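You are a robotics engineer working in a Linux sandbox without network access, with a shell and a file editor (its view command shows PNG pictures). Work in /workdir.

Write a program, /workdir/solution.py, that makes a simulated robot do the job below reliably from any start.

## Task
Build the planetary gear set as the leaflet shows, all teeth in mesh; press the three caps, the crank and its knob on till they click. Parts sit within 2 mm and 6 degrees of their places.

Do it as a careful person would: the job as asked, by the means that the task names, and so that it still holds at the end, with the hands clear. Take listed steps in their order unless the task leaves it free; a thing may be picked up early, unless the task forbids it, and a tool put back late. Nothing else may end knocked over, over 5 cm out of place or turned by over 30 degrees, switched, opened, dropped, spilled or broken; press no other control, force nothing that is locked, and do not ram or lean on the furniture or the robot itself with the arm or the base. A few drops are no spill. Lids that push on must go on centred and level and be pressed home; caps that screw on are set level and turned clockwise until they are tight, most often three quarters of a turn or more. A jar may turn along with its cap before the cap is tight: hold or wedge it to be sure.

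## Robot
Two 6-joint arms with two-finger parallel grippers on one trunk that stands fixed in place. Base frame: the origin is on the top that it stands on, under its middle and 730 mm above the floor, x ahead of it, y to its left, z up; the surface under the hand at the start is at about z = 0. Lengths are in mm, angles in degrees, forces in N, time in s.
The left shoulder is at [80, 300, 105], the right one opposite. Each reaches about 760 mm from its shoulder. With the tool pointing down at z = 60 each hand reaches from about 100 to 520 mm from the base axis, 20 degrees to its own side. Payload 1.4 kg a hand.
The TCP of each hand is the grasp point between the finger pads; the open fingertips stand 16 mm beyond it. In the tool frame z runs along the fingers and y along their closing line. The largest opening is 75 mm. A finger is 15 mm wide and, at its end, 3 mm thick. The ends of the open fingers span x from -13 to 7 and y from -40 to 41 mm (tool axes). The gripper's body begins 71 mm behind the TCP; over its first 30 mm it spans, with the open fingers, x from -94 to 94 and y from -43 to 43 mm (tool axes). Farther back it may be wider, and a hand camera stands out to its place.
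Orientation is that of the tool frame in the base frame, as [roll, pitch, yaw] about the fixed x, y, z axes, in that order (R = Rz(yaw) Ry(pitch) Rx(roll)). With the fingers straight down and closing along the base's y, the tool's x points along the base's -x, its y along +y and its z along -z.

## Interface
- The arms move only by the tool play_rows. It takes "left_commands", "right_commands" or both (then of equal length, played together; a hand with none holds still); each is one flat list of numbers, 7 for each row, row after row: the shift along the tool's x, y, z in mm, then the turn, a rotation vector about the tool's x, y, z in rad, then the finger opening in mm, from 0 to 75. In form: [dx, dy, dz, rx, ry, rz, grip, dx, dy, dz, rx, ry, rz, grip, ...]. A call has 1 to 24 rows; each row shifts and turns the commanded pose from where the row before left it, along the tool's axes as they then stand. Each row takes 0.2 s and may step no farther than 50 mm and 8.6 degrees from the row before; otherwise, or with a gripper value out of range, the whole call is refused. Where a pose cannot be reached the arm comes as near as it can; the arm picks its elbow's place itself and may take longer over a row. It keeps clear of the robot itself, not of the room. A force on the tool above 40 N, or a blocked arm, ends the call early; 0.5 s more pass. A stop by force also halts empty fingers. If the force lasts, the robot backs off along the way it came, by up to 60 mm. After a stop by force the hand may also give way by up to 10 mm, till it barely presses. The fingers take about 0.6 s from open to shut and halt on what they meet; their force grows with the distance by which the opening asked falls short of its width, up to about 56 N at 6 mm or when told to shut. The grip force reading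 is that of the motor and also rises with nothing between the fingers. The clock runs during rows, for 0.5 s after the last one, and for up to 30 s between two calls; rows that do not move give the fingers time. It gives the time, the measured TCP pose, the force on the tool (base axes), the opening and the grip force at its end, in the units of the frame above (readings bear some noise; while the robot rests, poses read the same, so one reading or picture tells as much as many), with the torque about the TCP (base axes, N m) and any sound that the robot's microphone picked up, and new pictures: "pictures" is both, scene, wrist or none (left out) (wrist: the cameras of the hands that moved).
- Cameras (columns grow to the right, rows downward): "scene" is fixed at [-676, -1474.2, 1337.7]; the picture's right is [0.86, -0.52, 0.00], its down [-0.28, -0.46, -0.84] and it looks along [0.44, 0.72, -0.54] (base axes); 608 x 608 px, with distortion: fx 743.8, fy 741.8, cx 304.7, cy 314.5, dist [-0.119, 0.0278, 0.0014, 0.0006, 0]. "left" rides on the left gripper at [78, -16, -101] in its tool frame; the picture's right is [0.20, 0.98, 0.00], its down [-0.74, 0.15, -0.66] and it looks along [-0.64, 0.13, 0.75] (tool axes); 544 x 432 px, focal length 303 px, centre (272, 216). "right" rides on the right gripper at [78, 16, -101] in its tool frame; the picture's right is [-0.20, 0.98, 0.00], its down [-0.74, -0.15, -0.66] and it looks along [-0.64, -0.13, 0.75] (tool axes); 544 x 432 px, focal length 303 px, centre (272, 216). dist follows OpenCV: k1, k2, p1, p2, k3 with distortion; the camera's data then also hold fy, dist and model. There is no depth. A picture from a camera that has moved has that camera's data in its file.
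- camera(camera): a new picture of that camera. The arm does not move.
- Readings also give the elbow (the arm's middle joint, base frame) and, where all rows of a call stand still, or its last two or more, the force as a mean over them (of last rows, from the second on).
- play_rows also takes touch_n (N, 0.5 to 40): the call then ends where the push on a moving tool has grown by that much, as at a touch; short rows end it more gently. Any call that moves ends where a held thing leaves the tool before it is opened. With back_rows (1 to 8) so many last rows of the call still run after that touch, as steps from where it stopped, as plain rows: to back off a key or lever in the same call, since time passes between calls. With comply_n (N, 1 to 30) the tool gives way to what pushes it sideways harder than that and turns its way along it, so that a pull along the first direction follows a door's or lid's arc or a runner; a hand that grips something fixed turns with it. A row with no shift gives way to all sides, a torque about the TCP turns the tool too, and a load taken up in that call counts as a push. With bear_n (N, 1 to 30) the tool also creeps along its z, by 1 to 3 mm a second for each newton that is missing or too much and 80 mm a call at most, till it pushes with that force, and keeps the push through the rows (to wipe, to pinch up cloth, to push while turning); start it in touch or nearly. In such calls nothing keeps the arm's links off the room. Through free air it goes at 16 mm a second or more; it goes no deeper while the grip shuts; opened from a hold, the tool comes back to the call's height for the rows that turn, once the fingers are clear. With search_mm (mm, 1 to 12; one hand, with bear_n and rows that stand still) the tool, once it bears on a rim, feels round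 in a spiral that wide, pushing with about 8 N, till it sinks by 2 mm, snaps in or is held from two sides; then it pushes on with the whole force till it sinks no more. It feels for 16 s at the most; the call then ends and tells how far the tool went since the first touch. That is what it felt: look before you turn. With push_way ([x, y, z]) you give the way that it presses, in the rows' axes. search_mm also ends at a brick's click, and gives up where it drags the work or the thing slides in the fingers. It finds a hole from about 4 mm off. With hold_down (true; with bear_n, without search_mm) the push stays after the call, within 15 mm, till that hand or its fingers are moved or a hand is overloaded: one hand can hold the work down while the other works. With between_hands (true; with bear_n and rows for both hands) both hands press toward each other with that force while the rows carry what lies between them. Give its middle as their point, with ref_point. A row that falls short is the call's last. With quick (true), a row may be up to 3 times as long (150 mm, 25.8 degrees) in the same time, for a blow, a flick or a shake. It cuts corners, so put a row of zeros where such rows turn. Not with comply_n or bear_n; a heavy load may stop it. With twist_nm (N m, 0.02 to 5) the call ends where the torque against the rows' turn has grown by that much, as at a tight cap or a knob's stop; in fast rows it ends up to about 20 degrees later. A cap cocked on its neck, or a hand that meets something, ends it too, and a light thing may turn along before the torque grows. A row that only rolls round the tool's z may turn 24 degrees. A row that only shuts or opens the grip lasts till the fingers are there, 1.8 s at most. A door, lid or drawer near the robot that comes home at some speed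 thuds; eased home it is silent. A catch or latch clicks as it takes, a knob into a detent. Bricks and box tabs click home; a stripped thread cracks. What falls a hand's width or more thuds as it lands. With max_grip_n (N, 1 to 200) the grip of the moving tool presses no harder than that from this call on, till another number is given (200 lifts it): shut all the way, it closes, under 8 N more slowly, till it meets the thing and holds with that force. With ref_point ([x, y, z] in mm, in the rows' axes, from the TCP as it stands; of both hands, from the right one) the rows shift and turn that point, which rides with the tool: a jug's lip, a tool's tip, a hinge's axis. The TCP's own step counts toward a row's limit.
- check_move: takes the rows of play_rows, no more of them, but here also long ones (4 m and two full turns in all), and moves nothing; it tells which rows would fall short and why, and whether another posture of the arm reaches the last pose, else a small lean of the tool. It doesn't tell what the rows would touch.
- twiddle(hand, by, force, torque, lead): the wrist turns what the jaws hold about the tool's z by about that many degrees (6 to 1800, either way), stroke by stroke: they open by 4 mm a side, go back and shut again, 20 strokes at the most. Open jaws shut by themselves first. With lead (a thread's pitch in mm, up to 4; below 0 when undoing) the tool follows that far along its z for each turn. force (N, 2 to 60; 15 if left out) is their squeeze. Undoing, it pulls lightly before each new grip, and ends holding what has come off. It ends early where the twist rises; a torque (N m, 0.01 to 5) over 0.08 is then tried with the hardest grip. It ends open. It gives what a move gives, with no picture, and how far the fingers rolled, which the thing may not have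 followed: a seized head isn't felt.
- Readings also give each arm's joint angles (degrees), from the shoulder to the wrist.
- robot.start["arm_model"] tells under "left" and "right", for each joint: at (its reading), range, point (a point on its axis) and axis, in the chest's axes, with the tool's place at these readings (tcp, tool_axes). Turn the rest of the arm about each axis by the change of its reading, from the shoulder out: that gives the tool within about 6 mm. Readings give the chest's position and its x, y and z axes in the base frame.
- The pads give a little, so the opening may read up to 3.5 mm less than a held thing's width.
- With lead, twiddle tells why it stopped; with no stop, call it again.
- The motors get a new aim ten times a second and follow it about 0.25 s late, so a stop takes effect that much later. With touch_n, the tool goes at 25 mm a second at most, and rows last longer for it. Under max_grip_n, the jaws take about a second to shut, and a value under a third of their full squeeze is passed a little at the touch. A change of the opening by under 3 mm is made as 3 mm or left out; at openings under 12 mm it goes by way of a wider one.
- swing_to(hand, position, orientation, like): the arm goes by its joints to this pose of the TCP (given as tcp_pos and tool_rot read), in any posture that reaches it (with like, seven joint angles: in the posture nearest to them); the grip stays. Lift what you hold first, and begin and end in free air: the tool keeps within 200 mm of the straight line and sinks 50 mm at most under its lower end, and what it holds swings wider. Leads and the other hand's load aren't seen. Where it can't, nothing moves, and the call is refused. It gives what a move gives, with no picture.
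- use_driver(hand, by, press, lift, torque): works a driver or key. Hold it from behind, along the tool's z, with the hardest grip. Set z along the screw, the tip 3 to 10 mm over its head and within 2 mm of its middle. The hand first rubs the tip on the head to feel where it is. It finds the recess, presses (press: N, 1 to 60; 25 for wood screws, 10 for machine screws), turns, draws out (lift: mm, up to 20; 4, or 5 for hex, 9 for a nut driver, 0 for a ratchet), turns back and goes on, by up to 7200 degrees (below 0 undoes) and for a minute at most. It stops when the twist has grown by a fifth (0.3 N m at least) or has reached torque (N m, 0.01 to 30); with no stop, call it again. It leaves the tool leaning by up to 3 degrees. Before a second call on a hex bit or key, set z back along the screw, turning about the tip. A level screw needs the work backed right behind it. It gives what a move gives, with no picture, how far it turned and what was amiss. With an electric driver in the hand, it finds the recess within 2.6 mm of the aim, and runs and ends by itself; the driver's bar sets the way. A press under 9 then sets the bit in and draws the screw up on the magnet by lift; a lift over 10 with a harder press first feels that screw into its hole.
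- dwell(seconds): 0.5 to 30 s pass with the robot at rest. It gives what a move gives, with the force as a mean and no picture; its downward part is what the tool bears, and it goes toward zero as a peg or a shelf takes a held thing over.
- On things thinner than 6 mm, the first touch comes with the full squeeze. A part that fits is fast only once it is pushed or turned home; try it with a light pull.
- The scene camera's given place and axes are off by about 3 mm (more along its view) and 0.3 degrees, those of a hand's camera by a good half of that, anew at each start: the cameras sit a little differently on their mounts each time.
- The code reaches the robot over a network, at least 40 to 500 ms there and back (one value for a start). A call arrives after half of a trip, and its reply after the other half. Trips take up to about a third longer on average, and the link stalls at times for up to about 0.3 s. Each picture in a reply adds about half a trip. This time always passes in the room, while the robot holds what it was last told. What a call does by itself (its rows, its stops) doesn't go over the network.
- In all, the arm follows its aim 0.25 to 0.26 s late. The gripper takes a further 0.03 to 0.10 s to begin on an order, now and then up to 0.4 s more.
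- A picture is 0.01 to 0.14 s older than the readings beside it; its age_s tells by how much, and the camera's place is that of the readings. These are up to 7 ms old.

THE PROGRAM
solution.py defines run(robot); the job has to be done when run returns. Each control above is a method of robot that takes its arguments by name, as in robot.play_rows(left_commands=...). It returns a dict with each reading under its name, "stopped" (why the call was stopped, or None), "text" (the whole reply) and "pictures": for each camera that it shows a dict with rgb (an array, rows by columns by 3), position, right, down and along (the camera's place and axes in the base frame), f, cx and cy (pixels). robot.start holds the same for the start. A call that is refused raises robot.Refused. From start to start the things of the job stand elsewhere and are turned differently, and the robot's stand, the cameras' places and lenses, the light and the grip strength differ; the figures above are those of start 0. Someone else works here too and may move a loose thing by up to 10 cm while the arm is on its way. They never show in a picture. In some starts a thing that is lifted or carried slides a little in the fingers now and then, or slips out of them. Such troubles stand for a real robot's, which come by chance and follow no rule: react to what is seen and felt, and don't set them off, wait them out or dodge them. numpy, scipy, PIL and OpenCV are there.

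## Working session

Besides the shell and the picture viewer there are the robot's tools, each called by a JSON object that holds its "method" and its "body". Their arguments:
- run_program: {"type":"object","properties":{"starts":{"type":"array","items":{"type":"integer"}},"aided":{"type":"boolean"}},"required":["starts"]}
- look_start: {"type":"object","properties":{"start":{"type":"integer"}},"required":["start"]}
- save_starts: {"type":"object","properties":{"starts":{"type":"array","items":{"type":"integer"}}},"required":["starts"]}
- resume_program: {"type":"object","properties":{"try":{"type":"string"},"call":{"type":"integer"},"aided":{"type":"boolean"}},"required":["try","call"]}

Start 0 reads:
clock: 0.0
left_tcp_pos: [397.7, 297.0, 114.1]
left_tool_rot: [-179.8, -1.2, 180.0]
left_wrist_force: [0.7, -0.3, -0.5]
left_moment: [-0.01, 0.01, 0.02]
left_opening: 75.0
left_grip_force: 0.1
left_joint angles: [0.4, 25.7, 0.0, 75.6, 79.8, 89.8, 0.3]
left_elbow: [194.9, 299.0, 342.8]
right_tcp_pos: [398.3, -296.6, 120.6]
right_tool_rot: [179.7, -1.5, -180.0]
right_wrist_force: [0.1, 0.6, -0.5]
right_moment: [0.03, -0.01, 0.0]
right_opening: 75.0
right_grip_force: 0.0
right_joint angles: [0.4, 26.2, 0.0, 73.4, 81.8, 89.7, 0.4]
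right_elbow: [197.1, -298.9, 341.9]
chest position: [0.1, 0.0, 105.1]
chest axes: [[1.0, 0.0, 0.0], [0.0, 1.0, 0.0], [0.0, 0.0, 1.0]]
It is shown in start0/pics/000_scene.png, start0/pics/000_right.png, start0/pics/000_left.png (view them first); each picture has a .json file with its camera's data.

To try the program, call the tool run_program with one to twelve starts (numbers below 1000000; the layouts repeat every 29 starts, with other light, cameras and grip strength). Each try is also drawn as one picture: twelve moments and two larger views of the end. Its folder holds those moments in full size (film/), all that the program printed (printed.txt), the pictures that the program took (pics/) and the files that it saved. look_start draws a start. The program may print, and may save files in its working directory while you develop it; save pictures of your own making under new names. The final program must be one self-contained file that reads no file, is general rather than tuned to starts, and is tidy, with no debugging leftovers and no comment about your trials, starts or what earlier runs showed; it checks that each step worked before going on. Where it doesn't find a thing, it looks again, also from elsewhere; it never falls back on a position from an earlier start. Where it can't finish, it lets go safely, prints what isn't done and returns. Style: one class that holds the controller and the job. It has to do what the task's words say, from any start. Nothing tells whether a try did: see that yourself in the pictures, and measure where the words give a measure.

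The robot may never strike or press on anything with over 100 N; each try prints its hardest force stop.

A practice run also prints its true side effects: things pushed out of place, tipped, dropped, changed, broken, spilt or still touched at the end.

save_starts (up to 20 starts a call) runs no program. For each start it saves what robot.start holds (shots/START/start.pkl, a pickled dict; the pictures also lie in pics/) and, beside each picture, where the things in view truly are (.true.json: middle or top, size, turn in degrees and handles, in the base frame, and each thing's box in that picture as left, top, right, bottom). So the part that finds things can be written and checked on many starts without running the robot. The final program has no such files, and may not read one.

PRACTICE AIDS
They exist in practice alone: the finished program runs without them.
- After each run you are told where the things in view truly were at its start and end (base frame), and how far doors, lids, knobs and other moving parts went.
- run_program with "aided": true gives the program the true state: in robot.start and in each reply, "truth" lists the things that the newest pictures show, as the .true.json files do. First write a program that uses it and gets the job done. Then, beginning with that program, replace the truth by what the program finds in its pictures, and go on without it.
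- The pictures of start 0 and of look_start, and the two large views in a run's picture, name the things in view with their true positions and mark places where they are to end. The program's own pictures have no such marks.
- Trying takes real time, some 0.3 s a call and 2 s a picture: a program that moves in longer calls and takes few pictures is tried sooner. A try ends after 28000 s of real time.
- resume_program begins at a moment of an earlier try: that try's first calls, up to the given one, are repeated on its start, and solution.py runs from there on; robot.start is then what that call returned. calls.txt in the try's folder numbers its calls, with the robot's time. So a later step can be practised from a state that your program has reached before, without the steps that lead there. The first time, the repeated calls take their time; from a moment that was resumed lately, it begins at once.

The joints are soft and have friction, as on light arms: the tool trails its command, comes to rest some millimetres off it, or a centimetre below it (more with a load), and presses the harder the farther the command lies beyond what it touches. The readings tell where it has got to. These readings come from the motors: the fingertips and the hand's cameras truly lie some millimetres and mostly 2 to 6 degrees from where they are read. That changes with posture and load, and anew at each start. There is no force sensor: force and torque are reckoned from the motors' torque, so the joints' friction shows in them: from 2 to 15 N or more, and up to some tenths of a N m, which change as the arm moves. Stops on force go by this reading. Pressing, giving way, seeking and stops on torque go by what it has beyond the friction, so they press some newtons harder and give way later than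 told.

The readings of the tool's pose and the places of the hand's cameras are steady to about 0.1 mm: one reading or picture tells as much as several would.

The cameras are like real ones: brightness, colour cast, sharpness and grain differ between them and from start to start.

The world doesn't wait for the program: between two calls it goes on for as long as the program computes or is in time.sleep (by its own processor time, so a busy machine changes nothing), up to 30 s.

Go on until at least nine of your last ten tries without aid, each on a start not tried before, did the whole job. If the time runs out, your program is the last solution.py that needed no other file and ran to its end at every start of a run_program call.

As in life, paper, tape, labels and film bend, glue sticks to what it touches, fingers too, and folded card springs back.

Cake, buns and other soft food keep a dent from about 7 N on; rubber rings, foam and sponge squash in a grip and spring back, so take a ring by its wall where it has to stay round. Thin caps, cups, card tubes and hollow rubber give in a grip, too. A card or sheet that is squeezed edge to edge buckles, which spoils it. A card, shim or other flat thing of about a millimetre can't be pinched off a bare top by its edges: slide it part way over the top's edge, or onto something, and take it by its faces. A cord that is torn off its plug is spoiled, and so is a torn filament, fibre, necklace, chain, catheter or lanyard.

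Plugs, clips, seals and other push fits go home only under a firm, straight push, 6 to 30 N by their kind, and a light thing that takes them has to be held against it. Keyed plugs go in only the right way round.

```bash
cd /workdir; ls -laR . | head -50; cat start0/pics/*.json; nproc; free -g; python3 -c "import numpy, scipy, cv2, sys; print(sys.version, numpy.__version__, scipy.__version__, cv2.__version__)"
```

```text
.:
total 16
drwxr-xr-x  4 agent agent 4096 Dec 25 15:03 .
drwxr-xr-x 22 root  root  4096 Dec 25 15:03 ..
drwxr-xr-x  2 agent agent 4096 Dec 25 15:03 pics
drwxr-xr-x  3 agent agent 4096 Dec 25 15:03 start0

./pics:
total 8
drwxr-xr-x 2 agent agent 4096 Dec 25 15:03 .
drwxr-xr-x 4 agent agent 4096 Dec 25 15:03 ..

./start0:
total 12
drwxr-xr-x 3 agent agent 4096 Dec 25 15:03 .
drwxr-xr-x 4 agent agent 4096 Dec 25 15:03 ..
drwxr-xr-x 2 agent agent 4096 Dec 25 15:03 pics

./start0/pics:
total 1296
drwxr-xr-x 2 agent agent   4096 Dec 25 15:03 .
drwxr-xr-x 3 agent agent   4096 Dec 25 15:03 ..
-rw-r--r-- 1 agent agent    194 Jan  1  1970 000_left.json
-rw-r--r-- 1 agent agent 384565 Jan  1  1970 000_left.png
-rw-r--r-- 1 agent agent    194 Jan  1  1970 000_right.json
-rw-r--r-- 1 agent agent 343344 Jan  1  1970 000_right.png
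-rw-r--r-- 1 agent agent    276 Jan  1  1970 000_scene.json
-rw-r--r-- 1 agent agent 576833 Jan  1  1970 000_scene.png
{"position": [321.8, 281.3, 217.6], "right": [-0.2024, 0.9794, 0.0018], "down": [0.7523, 0.1543, 0.6405], "along": [0.6269, 0.1309, -0.768], "f": 302.6, "cx": 272.0, "cy": 216.0, "age_s": 0.016}{"position": [322.9, -281.4, 224.0], "right": [0.2025, 0.9792, 0.0], "down": [0.7553, -0.1561, 0.6365], "along": [0.6233, -0.1289, -0.7713], "f": 302.6, "cx": 272.0, "cy": 216.0, "age_s": 0.043}{"position": [-676.0, -1474.2, 1337.7], "right": [0.8566, -0.5159, 0.0], "down": [-0.2762, -0.4587, -0.8446], "along": [0.4357, 0.7235, -0.5354], "f": 743.8, "cx": 304.7, "cy": 314.5, "fy": 741.8, "dist": [-0.119, 0.0278, 0.0014, 0.0006, 0], "model": "radial", "age_s": 0.042}2
               total        used        free      shared  buff/cache   available
Mem:               3           0           3           0           0           3
Swap:              0           0           0
3.13.15 (main, Aug  5 2026, 12:25:43) [GCC 15.3.0] 2.3.5 1.16.1 4.12.0
```

View /workdir/start0/pics/000_scene.png

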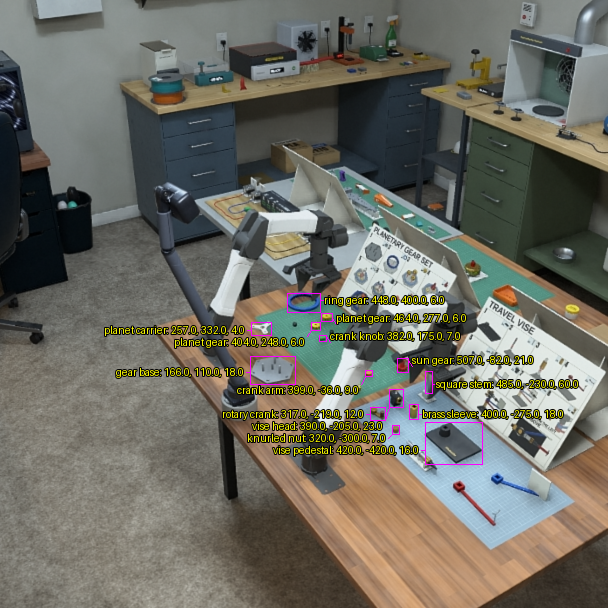

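View /workdir/start0/pics/000_right.png

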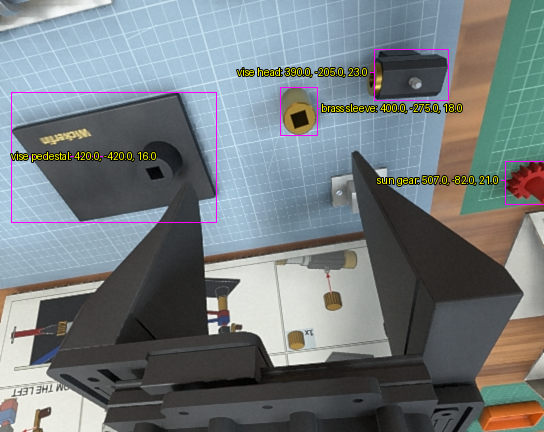

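View /workdir/start0/pics/000_left.png

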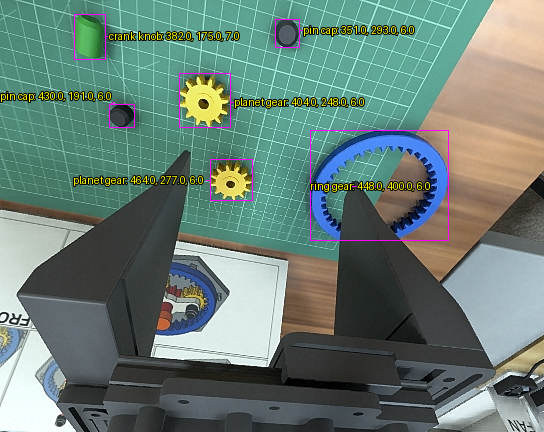

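{"method": "save_starts", "body": {"starts": [0,1,2,3,4,5,6,7,8,9,10,11,12,13,14]}}

```text
shots/0: start.pkl, pics/000_scene.true.json, pics/000_right.true.json, pics/000_left.true.json
shots/1: start.pkl, pics/000_scene.true.json, pics/000_right.true.json, pics/000_left.true.json
shots/2: start.pkl, pics/000_scene.true.json, pics/000_right.true.json, pics/000_left.true.json
shots/3: start.pkl, pics/000_scene.true.json, pics/000_right.true.json, pics/000_left.true.json
shots/4: start.pkl, pics/000_scene.true.json, pics/000_right.true.json, pics/000_left.true.json
shots/5: start.pkl, pics/000_scene.true.json, pics/000_right.true.json, pics/000_left.true.json
shots/6: start.pkl, pics/000_scene.true.json, pics/000_right.true.json, pics/000_left.true.json
shots/7: start.pkl, pics/000_scene.true.json, pics/000_right.true.json, pics/000_left.true.json
shots/8: start.pkl, pics/000_scene.true.json, pics/000_right.true.json, pics/000_left.true.json
shots/9: start.pkl, pics/000_scene.true.json, pics/000_right.true.json, pics/000_left.true.json
shots/10: start.pkl, pics/000_scene.true.json, pics/000_right.true.json, pics/000_left.true.json
shots/11: start.pkl, pics/000_scene.true.json, pics/000_right.true.json, pics/000_left.true.json
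shots/12: start.pkl, pics/000_scene.true.json, pics/000_right.true.json, pics/000_left.true.json
shots/13: start.pkl, pics/000_scene.true.json, pics/000_right.true.json, pics/000_left.true.json
shots/14: start.pkl, pics/000_scene.true.json, pics/000_right.true.json, pics/000_left.true.json
```

{"method": "look_start", "body": {"start": 1}}

```text
clock: 0.0
left_tcp_pos: [397.4, 297.0, 108.7]
left_tool_rot: [-179.8, -1.1, -180.0]
left_wrist_force: [0.1, -0.1, 0.0]
left_moment: [-0.01, -0.01, -0.03]
left_opening: 75.1
left_grip_force: 0.1
left_joint angles: [0.4, 25.6, 0.0, 77.1, 78.5, 89.8, 0.4]
left_elbow: [193.9, 299.2, 343.2]
right_tcp_pos: [398.7, -296.7, 118.5]
right_tool_rot: [179.8, -1.6, 180.0]
right_wrist_force: [0.1, 0.5, 0.6]
right_moment: [0.0, -0.01, 0.02]
right_opening: 75.1
right_grip_force: 0.0
right_joint angles: [0.4, 26.5, 0.0, 73.6, 81.5, 89.8, 0.3]
right_elbow: [197.8, -299.1, 341.1]
chest position: [0.0, -0.2, 105.1]
chest axes: [[1.0, 0.0, 0.0], [0.0, 1.0, 0.0], [0.0, 0.0, 1.0]]
pictures: runs/002_start1/pics/000_scene.png, runs/002_start1/pics/000_right.png, runs/002_start1/pics/000_left.png
```

```bash
cd /workdir; ls -R shots/0 runs; cat shots/0/pics/*.true.json; python3 -c "
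import pickle
d=pickle.load(open('shots/0/start.pkl','rb'))
for k,v in d.items():
    if k=='pictures':
        for c,p in v.items(): print(c,{a:(b.shape if a=='rgb' else b) for a,b in p.items()})
    else: print(k,':',v)
"
```

```text
runs:
002_start1

runs/002_start1:
pics

runs/002_start1/pics:
000_left.json
000_left.png
000_right.json
000_right.png
000_scene.json
000_scene.png

shots/0:
pics
start.pkl

shots/0/pics:
000_left.json
000_left.png
000_left.true.json
000_right.json
000_right.png
000_right.true.json
000_scene.json
000_scene.png
000_scene.true.json
{"time_s": 0.0, "things": [{"name": "gear base", "centre": [166.0, 110.0, 18.0], "size": [121.0, 140.0, 36.0], "yaw": -43.0, "tilt": 0, "foot_top_z": [0.0, 36.0]}, {"name": "ring gear", "centre": [448.0, 400.0, 6.0], "size": [112.0, 112.0, 11.0], "yaw": 81.0, "tilt": 0, "foot_top_z": [0.0, 11.0], "box": [310, 130, 448, 240]}, {"name": "planet gear", "centre": [404.0, 248.0, 6.0], "size": [34.0, 34.0, 12.0], "yaw": -71.0, "tilt": 0, "foot_top_z": [0.0, 12.0], "box": [179, 73, 230, 127]}, {"name": "planet gear", "centre": [464.0, 277.0, 6.0], "size": [34.0, 34.0, 12.0], "yaw": -161.0, "tilt": 0, "foot_top_z": [0.0, 12.0], "box": [210, 159, 252, 200]}, {"name": "sun gear", "centre": [507.0, -82.0, 21.0], "size": [34.0, 34.0, 41.0], "yaw": 120.0, "tilt": 0, "foot_top_z": [0.0, 41.0]}, {"name": "planet carrier", "centre": [257.0, 332.0, 4.0], "size": [70.0, 62.0, 8.0], "yaw": -72.0, "tilt": 0, "foot_top_z": [0.0, 8.0]}, {"name": "pin cap", "centre": [430.0, 191.0, 6.0], "size": [14.0, 14.0, 12.0], "yaw": -122.0, "tilt": 0, "foot_top_z": [0.0, 12.0], "box": [109, 104, 134, 127]}, {"name": "pin cap", "centre": [351.0, 293.0, 6.0], "size": [14.0, 14.0, 12.0], "yaw": -155.0, "tilt": 0, "foot_top_z": [0.0, 12.0], "box": [275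, 19, 299, 47]}, {"name": "crank arm", "centre": [399.0, -36.0, 9.0], "size": [56.0, 20.0, 18.0], "yaw": 104.0, "tilt": 0, "foot_top_z": [0.0, 18.0]}, {"name": "crank knob", "centre": [382.0, 175.0, 7.0], "size": [15.0, 15.0, 20.0], "yaw": -12.0, "tilt": 90, "foot_top_z": [0.0, 15.0], "box": [74, 14, 105, 59]}, {"name": "brass sleeve", "centre": [400.0, -275.0, 18.0], "size": [22.0, 22.0, 36.0], "yaw": -82.0, "tilt": 0, "foot_top_z": [0.0, 36.0]}, {"name": "square stem", "centre": [485.0, -230.0, 60.0], "size": [10.0, 10.0, 112.0], "yaw": -90.0, "tilt": 0, "foot_top_z": [4.0, 116.0]}, {"name": "vise head", "centre": [390.0, -205.0, 23.0], "size": [38.0, 22.0, 46.0], "yaw": -98.0, "tilt": 0, "foot_top_z": [0.0, 46.0]}, {"name": "knurled nut", "centre": [320.0, -300.0, 7.0], "size": [18.0, 18.0, 14.0], "yaw": 90.0, "tilt": 0, "foot_top_z": [0.0, 14.0]}, {"name": "rotary crank", "centre": [317.0, -219.0, 12.0], "size": [48.0, 20.0, 24.0], "yaw": -80.0, "tilt": 0, "foot_top_z": [0.0, 24.0]}, {"name": "vise pedestal", "centre": [420.0, -420.0, 16.0], "size": [130.0, 90.0, 32.0], "yaw": -90.0, "tilt": 0, "foot_top_z": [0.0, 32.0]}]}{"time_s": 0.0, "things": [{"name": "gear base", "centre": [166.0, 110.0, 18.0], "size": [121.0, 140.0, 36.0], "yaw": -43.0, "tilt": 0, "foot_top_z": [0.0, 36.0]}, {"name": "ring gear", "centre": [448.0, 400.0, 6.0], "size": [112.0, 112.0, 11.0], "yaw": 81.0, "tilt": 0, "foot_top_z": [0.0, 11.0]}, {"name": "planet gear", "centre": [404.0, 248.0, 6.0], "size": [34.0, 34.0, 12.0], "yaw": -71.0, "tilt": 0, "foot_top_z": [0.0, 12.0]}, {"name": "planet gear", "centre": [464.0, 277.0, 6.0], "size": [34.0, 34.0, 12.0], "yaw": -161.0, "tilt": 0, "foot_top_z": [0.0, 12.0]}, {"name": "sun gear", "centre": [507.0, -82.0, 21.0], "size": [34.0, 34.0, 41.0], "yaw":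 120.0, "tilt": 0, "foot_top_z": [0.0, 41.0], "box": [505, 161, 544, 204]}, {"name": "planet carrier", "centre": [257.0, 332.0, 4.0], "size": [70.0, 62.0, 8.0], "yaw": -72.0, "tilt": 0, "foot_top_z": [0.0, 8.0]}, {"name": "pin cap", "centre": [430.0, 191.0, 6.0], "size": [14.0, 14.0, 12.0], "yaw": -122.0, "tilt": 0, "foot_top_z": [0.0, 12.0]}, {"name": "pin cap", "centre": [351.0, 293.0, 6.0], "size": [14.0, 14.0, 12.0], "yaw": -155.0, "tilt": 0, "foot_top_z": [0.0, 12.0]}, {"name": "crank arm", "centre": [399.0, -36.0, 9.0], "size": [56.0, 20.0, 18.0], "yaw": 104.0, "tilt": 0, "foot_top_z": [0.0, 18.0]}, {"name": "crank knob", "centre": [382.0, 175.0, 7.0], "size": [15.0, 15.0, 20.0], "yaw": -12.0, "tilt": 90, "foot_top_z": [0.0, 15.0]}, {"name": "brass sleeve", "centre": [400.0, -275.0, 18.0], "size": [22.0, 22.0, 36.0], "yaw": -82.0, "tilt": 0, "foot_top_z": [0.0, 36.0], "box": [280, 87, 317, 135]}, {"name": "square stem", "centre": [485.0, -230.0, 60.0], "size": [10.0, 10.0, 112.0], "yaw": -90.0, "tilt": 0, "foot_top_z": [4.0, 116.0]}, {"name": "vise head", "centre": [390.0, -205.0, 23.0], "size": [38.0, 22.0, 46.0], "yaw": -98.0, "tilt": 0, "foot_top_z": [0.0, 46.0], "box": [374, 49, 448, 100]}, {"name": "knurled nut", "centre": [320.0, -300.0, 7.0], "size": [18.0, 18.0, 14.0], "yaw": 90.0, "tilt": 0, "foot_top_z": [0.0, 14.0]}, {"name": "rotary crank", "centre": [317.0, -219.0, 12.0], "size": [48.0, 20.0, 24.0], "yaw": -80.0, "tilt": 0, "foot_top_z": [0.0, 24.0]}, {"name": "vise pedestal", "centre": [420.0, -420.0, 16.0], "size": [130.0, 90.0, 32.0], "yaw": -90.0, "tilt": 0, "foot_top_z": [0.0, 32.0], "box": [11, 92, 216, 222]}]}{"time_s": 0.0, "things": [{"name": "gear base", "centre": [166.0, 110.0, 18.0], "size": [121.0, 140.0, 36.0], "yaw": -43.0, "tilt": 0, "foot_top_z":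 [0.0, 36.0], "box": [250, 356, 295, 384]}, {"name": "ring gear", "centre": [448.0, 400.0, 6.0], "size": [112.0, 112.0, 11.0], "yaw": 81.0, "tilt": 0, "foot_top_z": [0.0, 11.0], "box": [287, 293, 320, 312]}, {"name": "planet gear", "centre": [404.0, 248.0, 6.0], "size": [34.0, 34.0, 12.0], "yaw": -71.0, "tilt": 0, "foot_top_z": [0.0, 12.0], "box": [311, 322, 320, 330]}, {"name": "planet gear", "centre": [464.0, 277.0, 6.0], "size": [34.0, 34.0, 12.0], "yaw": -161.0, "tilt": 0, "foot_top_z": [0.0, 12.0], "box": [321, 313, 332, 321]}, {"name": "sun gear", "centre": [507.0, -82.0, 21.0], "size": [34.0, 34.0, 41.0], "yaw": 120.0, "tilt": 0, "foot_top_z": [0.0, 41.0], "box": [397, 358, 408, 372]}, {"name": "planet carrier", "centre": [257.0, 332.0, 4.0], "size": [70.0, 62.0, 8.0], "yaw": -72.0, "tilt": 0, "foot_top_z": [0.0, 8.0], "box": [251, 322, 271, 335]}, {"name": "pin cap", "centre": [430.0, 191.0, 6.0], "size": [14.0, 14.0, 12.0], "yaw": -122.0, "tilt": 0, "foot_top_z": [0.0, 12.0]}, {"name": "pin cap", "centre": [351.0, 293.0, 6.0], "size": [14.0, 14.0, 12.0], "yaw": -155.0, "tilt": 0, "foot_top_z": [0.0, 12.0]}, {"name": "crank arm", "centre": [399.0, -36.0, 9.0], "size": [56.0, 20.0, 18.0], "yaw": 104.0, "tilt": 0, "foot_top_z": [0.0, 18.0], "box": [365, 370, 372, 376]}, {"name": "crank knob", "centre": [382.0, 175.0, 7.0], "size": [15.0, 15.0, 20.0], "yaw": -12.0, "tilt": 90, "foot_top_z": [0.0, 15.0], "box": [319, 335, 326, 341]}, {"name": "brass sleeve", "centre": [400.0, -275.0, 18.0], "size": [22.0, 22.0, 36.0], "yaw": -82.0, "tilt": 0, "foot_top_z": [0.0, 36.0], "box": [409, 404, 418, 419]}, {"name": "square stem", "centre": [485.0, -230.0, 60.0], "size": [10.0, 10.0, 112.0], "yaw": -90.0, "tilt": 0, "foot_top_z": [4.0, 116.0], "box": [425, 371, 432, 393]}, {"name":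 "vise head", "centre": [390.0, -205.0, 23.0], "size": [38.0, 22.0, 46.0], "yaw": -98.0, "tilt": 0, "foot_top_z": [0.0, 46.0], "box": [389, 389, 403, 407]}, {"name": "knurled nut", "centre": [320.0, -300.0, 7.0], "size": [18.0, 18.0, 14.0], "yaw": 90.0, "tilt": 0, "foot_top_z": [0.0, 14.0], "box": [392, 425, 399, 434]}, {"name": "rotary crank", "centre": [317.0, -219.0, 12.0], "size": [48.0, 20.0, 24.0], "yaw": -80.0, "tilt": 0, "foot_top_z": [0.0, 24.0], "box": [370, 407, 385, 420]}, {"name": "vise pedestal", "centre": [420.0, -420.0, 16.0], "size": [130.0, 90.0, 32.0], "yaw": -90.0, "tilt": 0, "foot_top_z": [0.0, 32.0], "box": [425, 422, 482, 464]}]}stopped : None
text : clock: 0.0
left_tcp_pos: [397.7, 297.0, 114.1]
left_tool_rot: [-179.8, -1.2, 180.0]
left_wrist_force: [0.7, -0.3, -0.5]
left_moment: [-0.01, 0.01, 0.02]
left_opening: 75.0
left_grip_force: 0.1
left_joint angles: [0.4, 25.7, 0.0, 75.6, 79.8, 89.8, 0.3]
left_elbow: [194.9, 299.0, 342.8]
right_tcp_pos: [398.3, -296.6, 120.6]
right_tool_rot: [179.7, -1.5, -180.0]
right_wrist_force: [0.1, 0.6, -0.5]
right_moment: [0.03, -0.01, 0.0]
right_opening: 75.0
right_grip_force: 0.0
right_joint angles: [0.4, 26.2, 0.0, 73.4, 81.8, 89.7, 0.4]
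right_elbow: [197.1, -298.9, 341.9]
chest position: [0.1, 0.0, 105.1]
chest axes: [[1.0, 0.0, 0.0], [0.0, 1.0, 0.0], [0.0, 0.0, 1.0]]
clock : 0.0
left_tcp_pos : [397.7, 297.0, 114.1]
left_tool_rot : [-179.8, -1.2, 180.0]
left_wrist_force : [0.7, -0.3, -0.5]
left_moment : [-0.01, 0.01, 0.02]
left_opening : 75.0
left_grip_force : 0.1
left_joint angles : [0.4, 25.7, 0.0, 75.6, 79.8, 89.8, 0.3]
left_elbow : [194.9, 299.0, 342.8]
right_tcp_pos : [398.3, -296.6, 120.6]
right_tool_rot : [179.7, -1.5, -180.0]
right_wrist_force : [0.1, 0.6, -0.5]
right_moment : [0.03, -0.01, 0.0]
right_opening : 75.0
right_grip_force : 0.0
right_joint angles : [0.4, 26.2, 0.0, 73.4, 81.8, 89.7, 0.4]
right_elbow : [197.1, -298.9, 341.9]
chest position : [0.1, 0.0, 105.1]
chest axes : [[1.0, 0.0, 0.0], [0.0, 1.0, 0.0], [0.0, 0.0, 1.0]]
scene {'position': array([ -676. , -1474.2,  1337.7]), 'right': array([ 0.8566, -0.5159,  0.    ]), 'down': array([-0.2762, -0.4587, -0.8446]), 'along': array([ 0.4357,  0.7235, -0.5354]), 'f': 743.8, 'cx': 304.7, 'cy': 314.5, 'fy': 741.8, 'dist': array([-0.119 ,  0.0278,  0.0014,  0.0006,  0.    ]), 'model': 'radial', 'age_s': 0.042, 'rgb': (608, 608, 3)}
right {'position': array([ 322.9, -281.4,  224. ]), 'right': array([0.2025, 0.9792, 0.    ]), 'down': array([ 0.7553, -0.1561,  0.6365]), 'along': array([ 0.6233, -0.1289, -0.7713]), 'f': 302.6, 'cx': 272.0, 'cy': 216.0, 'age_s': 0.043, 'rgb': (432, 544, 3)}
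left {'position': array([321.8, 281.3, 217.6]), 'right': array([-0.2024,  0.9794,  0.0018]), 'down': array([0.7523, 0.1543, 0.6405]), 'along': array([ 0.6269,  0.1309, -0.768 ]), 'f': 302.6, 'cx': 272.0, 'cy': 216.0, 'age_s': 0.016, 'rgb': (432, 544, 3)}
arm_model : {'left': {'at': [0.38, 25.73, 0.0, 75.63, 79.83, 89.82, 0.34], 'range': [[-148.0, 173.0], [-88.0, 118.0], [0.0, 0.0], [2.0, 175.0], [-88.0, 88.0], [2.0, 178.0], [-118.0, 118.0]], 'point': [[60.0, 300.0, -40.9], [80.0, 299.8, 0.0], [80.0, 299.8, 0.0], [194.6, 299.1, 237.9], [446.6, 297.4, 248.5], [484.6, 297.2, 173.7], [444.3, 297.3, 139.2]], 'axis': [[0.0, 0.0, -1.0], [0.0066, 1.0, 0.0], [0.0, 0.0, 0.0], [0.0066, 1.0, 0.0], [0.0066, 1.0, 0.0], [0.9998, -0.0066, -0.0207], [0.0207, 0.003, 0.9998]], 'slides': [False, False, False, False, False, False, False], 'tcp': [397.6, 297.0, 9.1], 'tool_axes': [[-0.9998, 0.0008, 0.0207], [0.0007, 1.0, -0.0031], [-0.0207, -0.003, -0.9998]]}, 'right': {'at': [0.38, 26.25, 0.0, 73.41, 81.8, 89.72, 0.37], 'range': [[-148.0, 173.0], [-88.0, 118.0], [0.0, 0.0], [2.0, 175.0], [-88.0, 88.0], [2.0, 178.0], [-118.0, 118.0]], 'point': [[60.0, -300.0, -40.9], [80.0, -299.8, 0.0], [80.0, -299.8, 0.0], [196.7, -299.1, 236.8], [448.3, -297.4, 254.9], [485.9, -297.2, 179.9], [445.5, -297.2, 145.6]], 'axis': [[0.0, 0.0, 1.0], [-0.0067, 1.0, 0.0], [0.0, 0.0, 0.0], [-0.0067, 1.0, 0.0], [-0.0067, 1.0, 0.0], [-0.9997, -0.0067, 0.0254], [-0.0255, 0.0047, -0.9997]], 'slides': [False, False, False, False, False, False, False], 'tcp': [398.2, -296.6, 15.8], 'tool_axes': [[-0.9997, -0.0003, 0.0255], [-0.0001, 1.0, 0.0047], [-0.0255, 0.0047, -0.9997]]}}
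```

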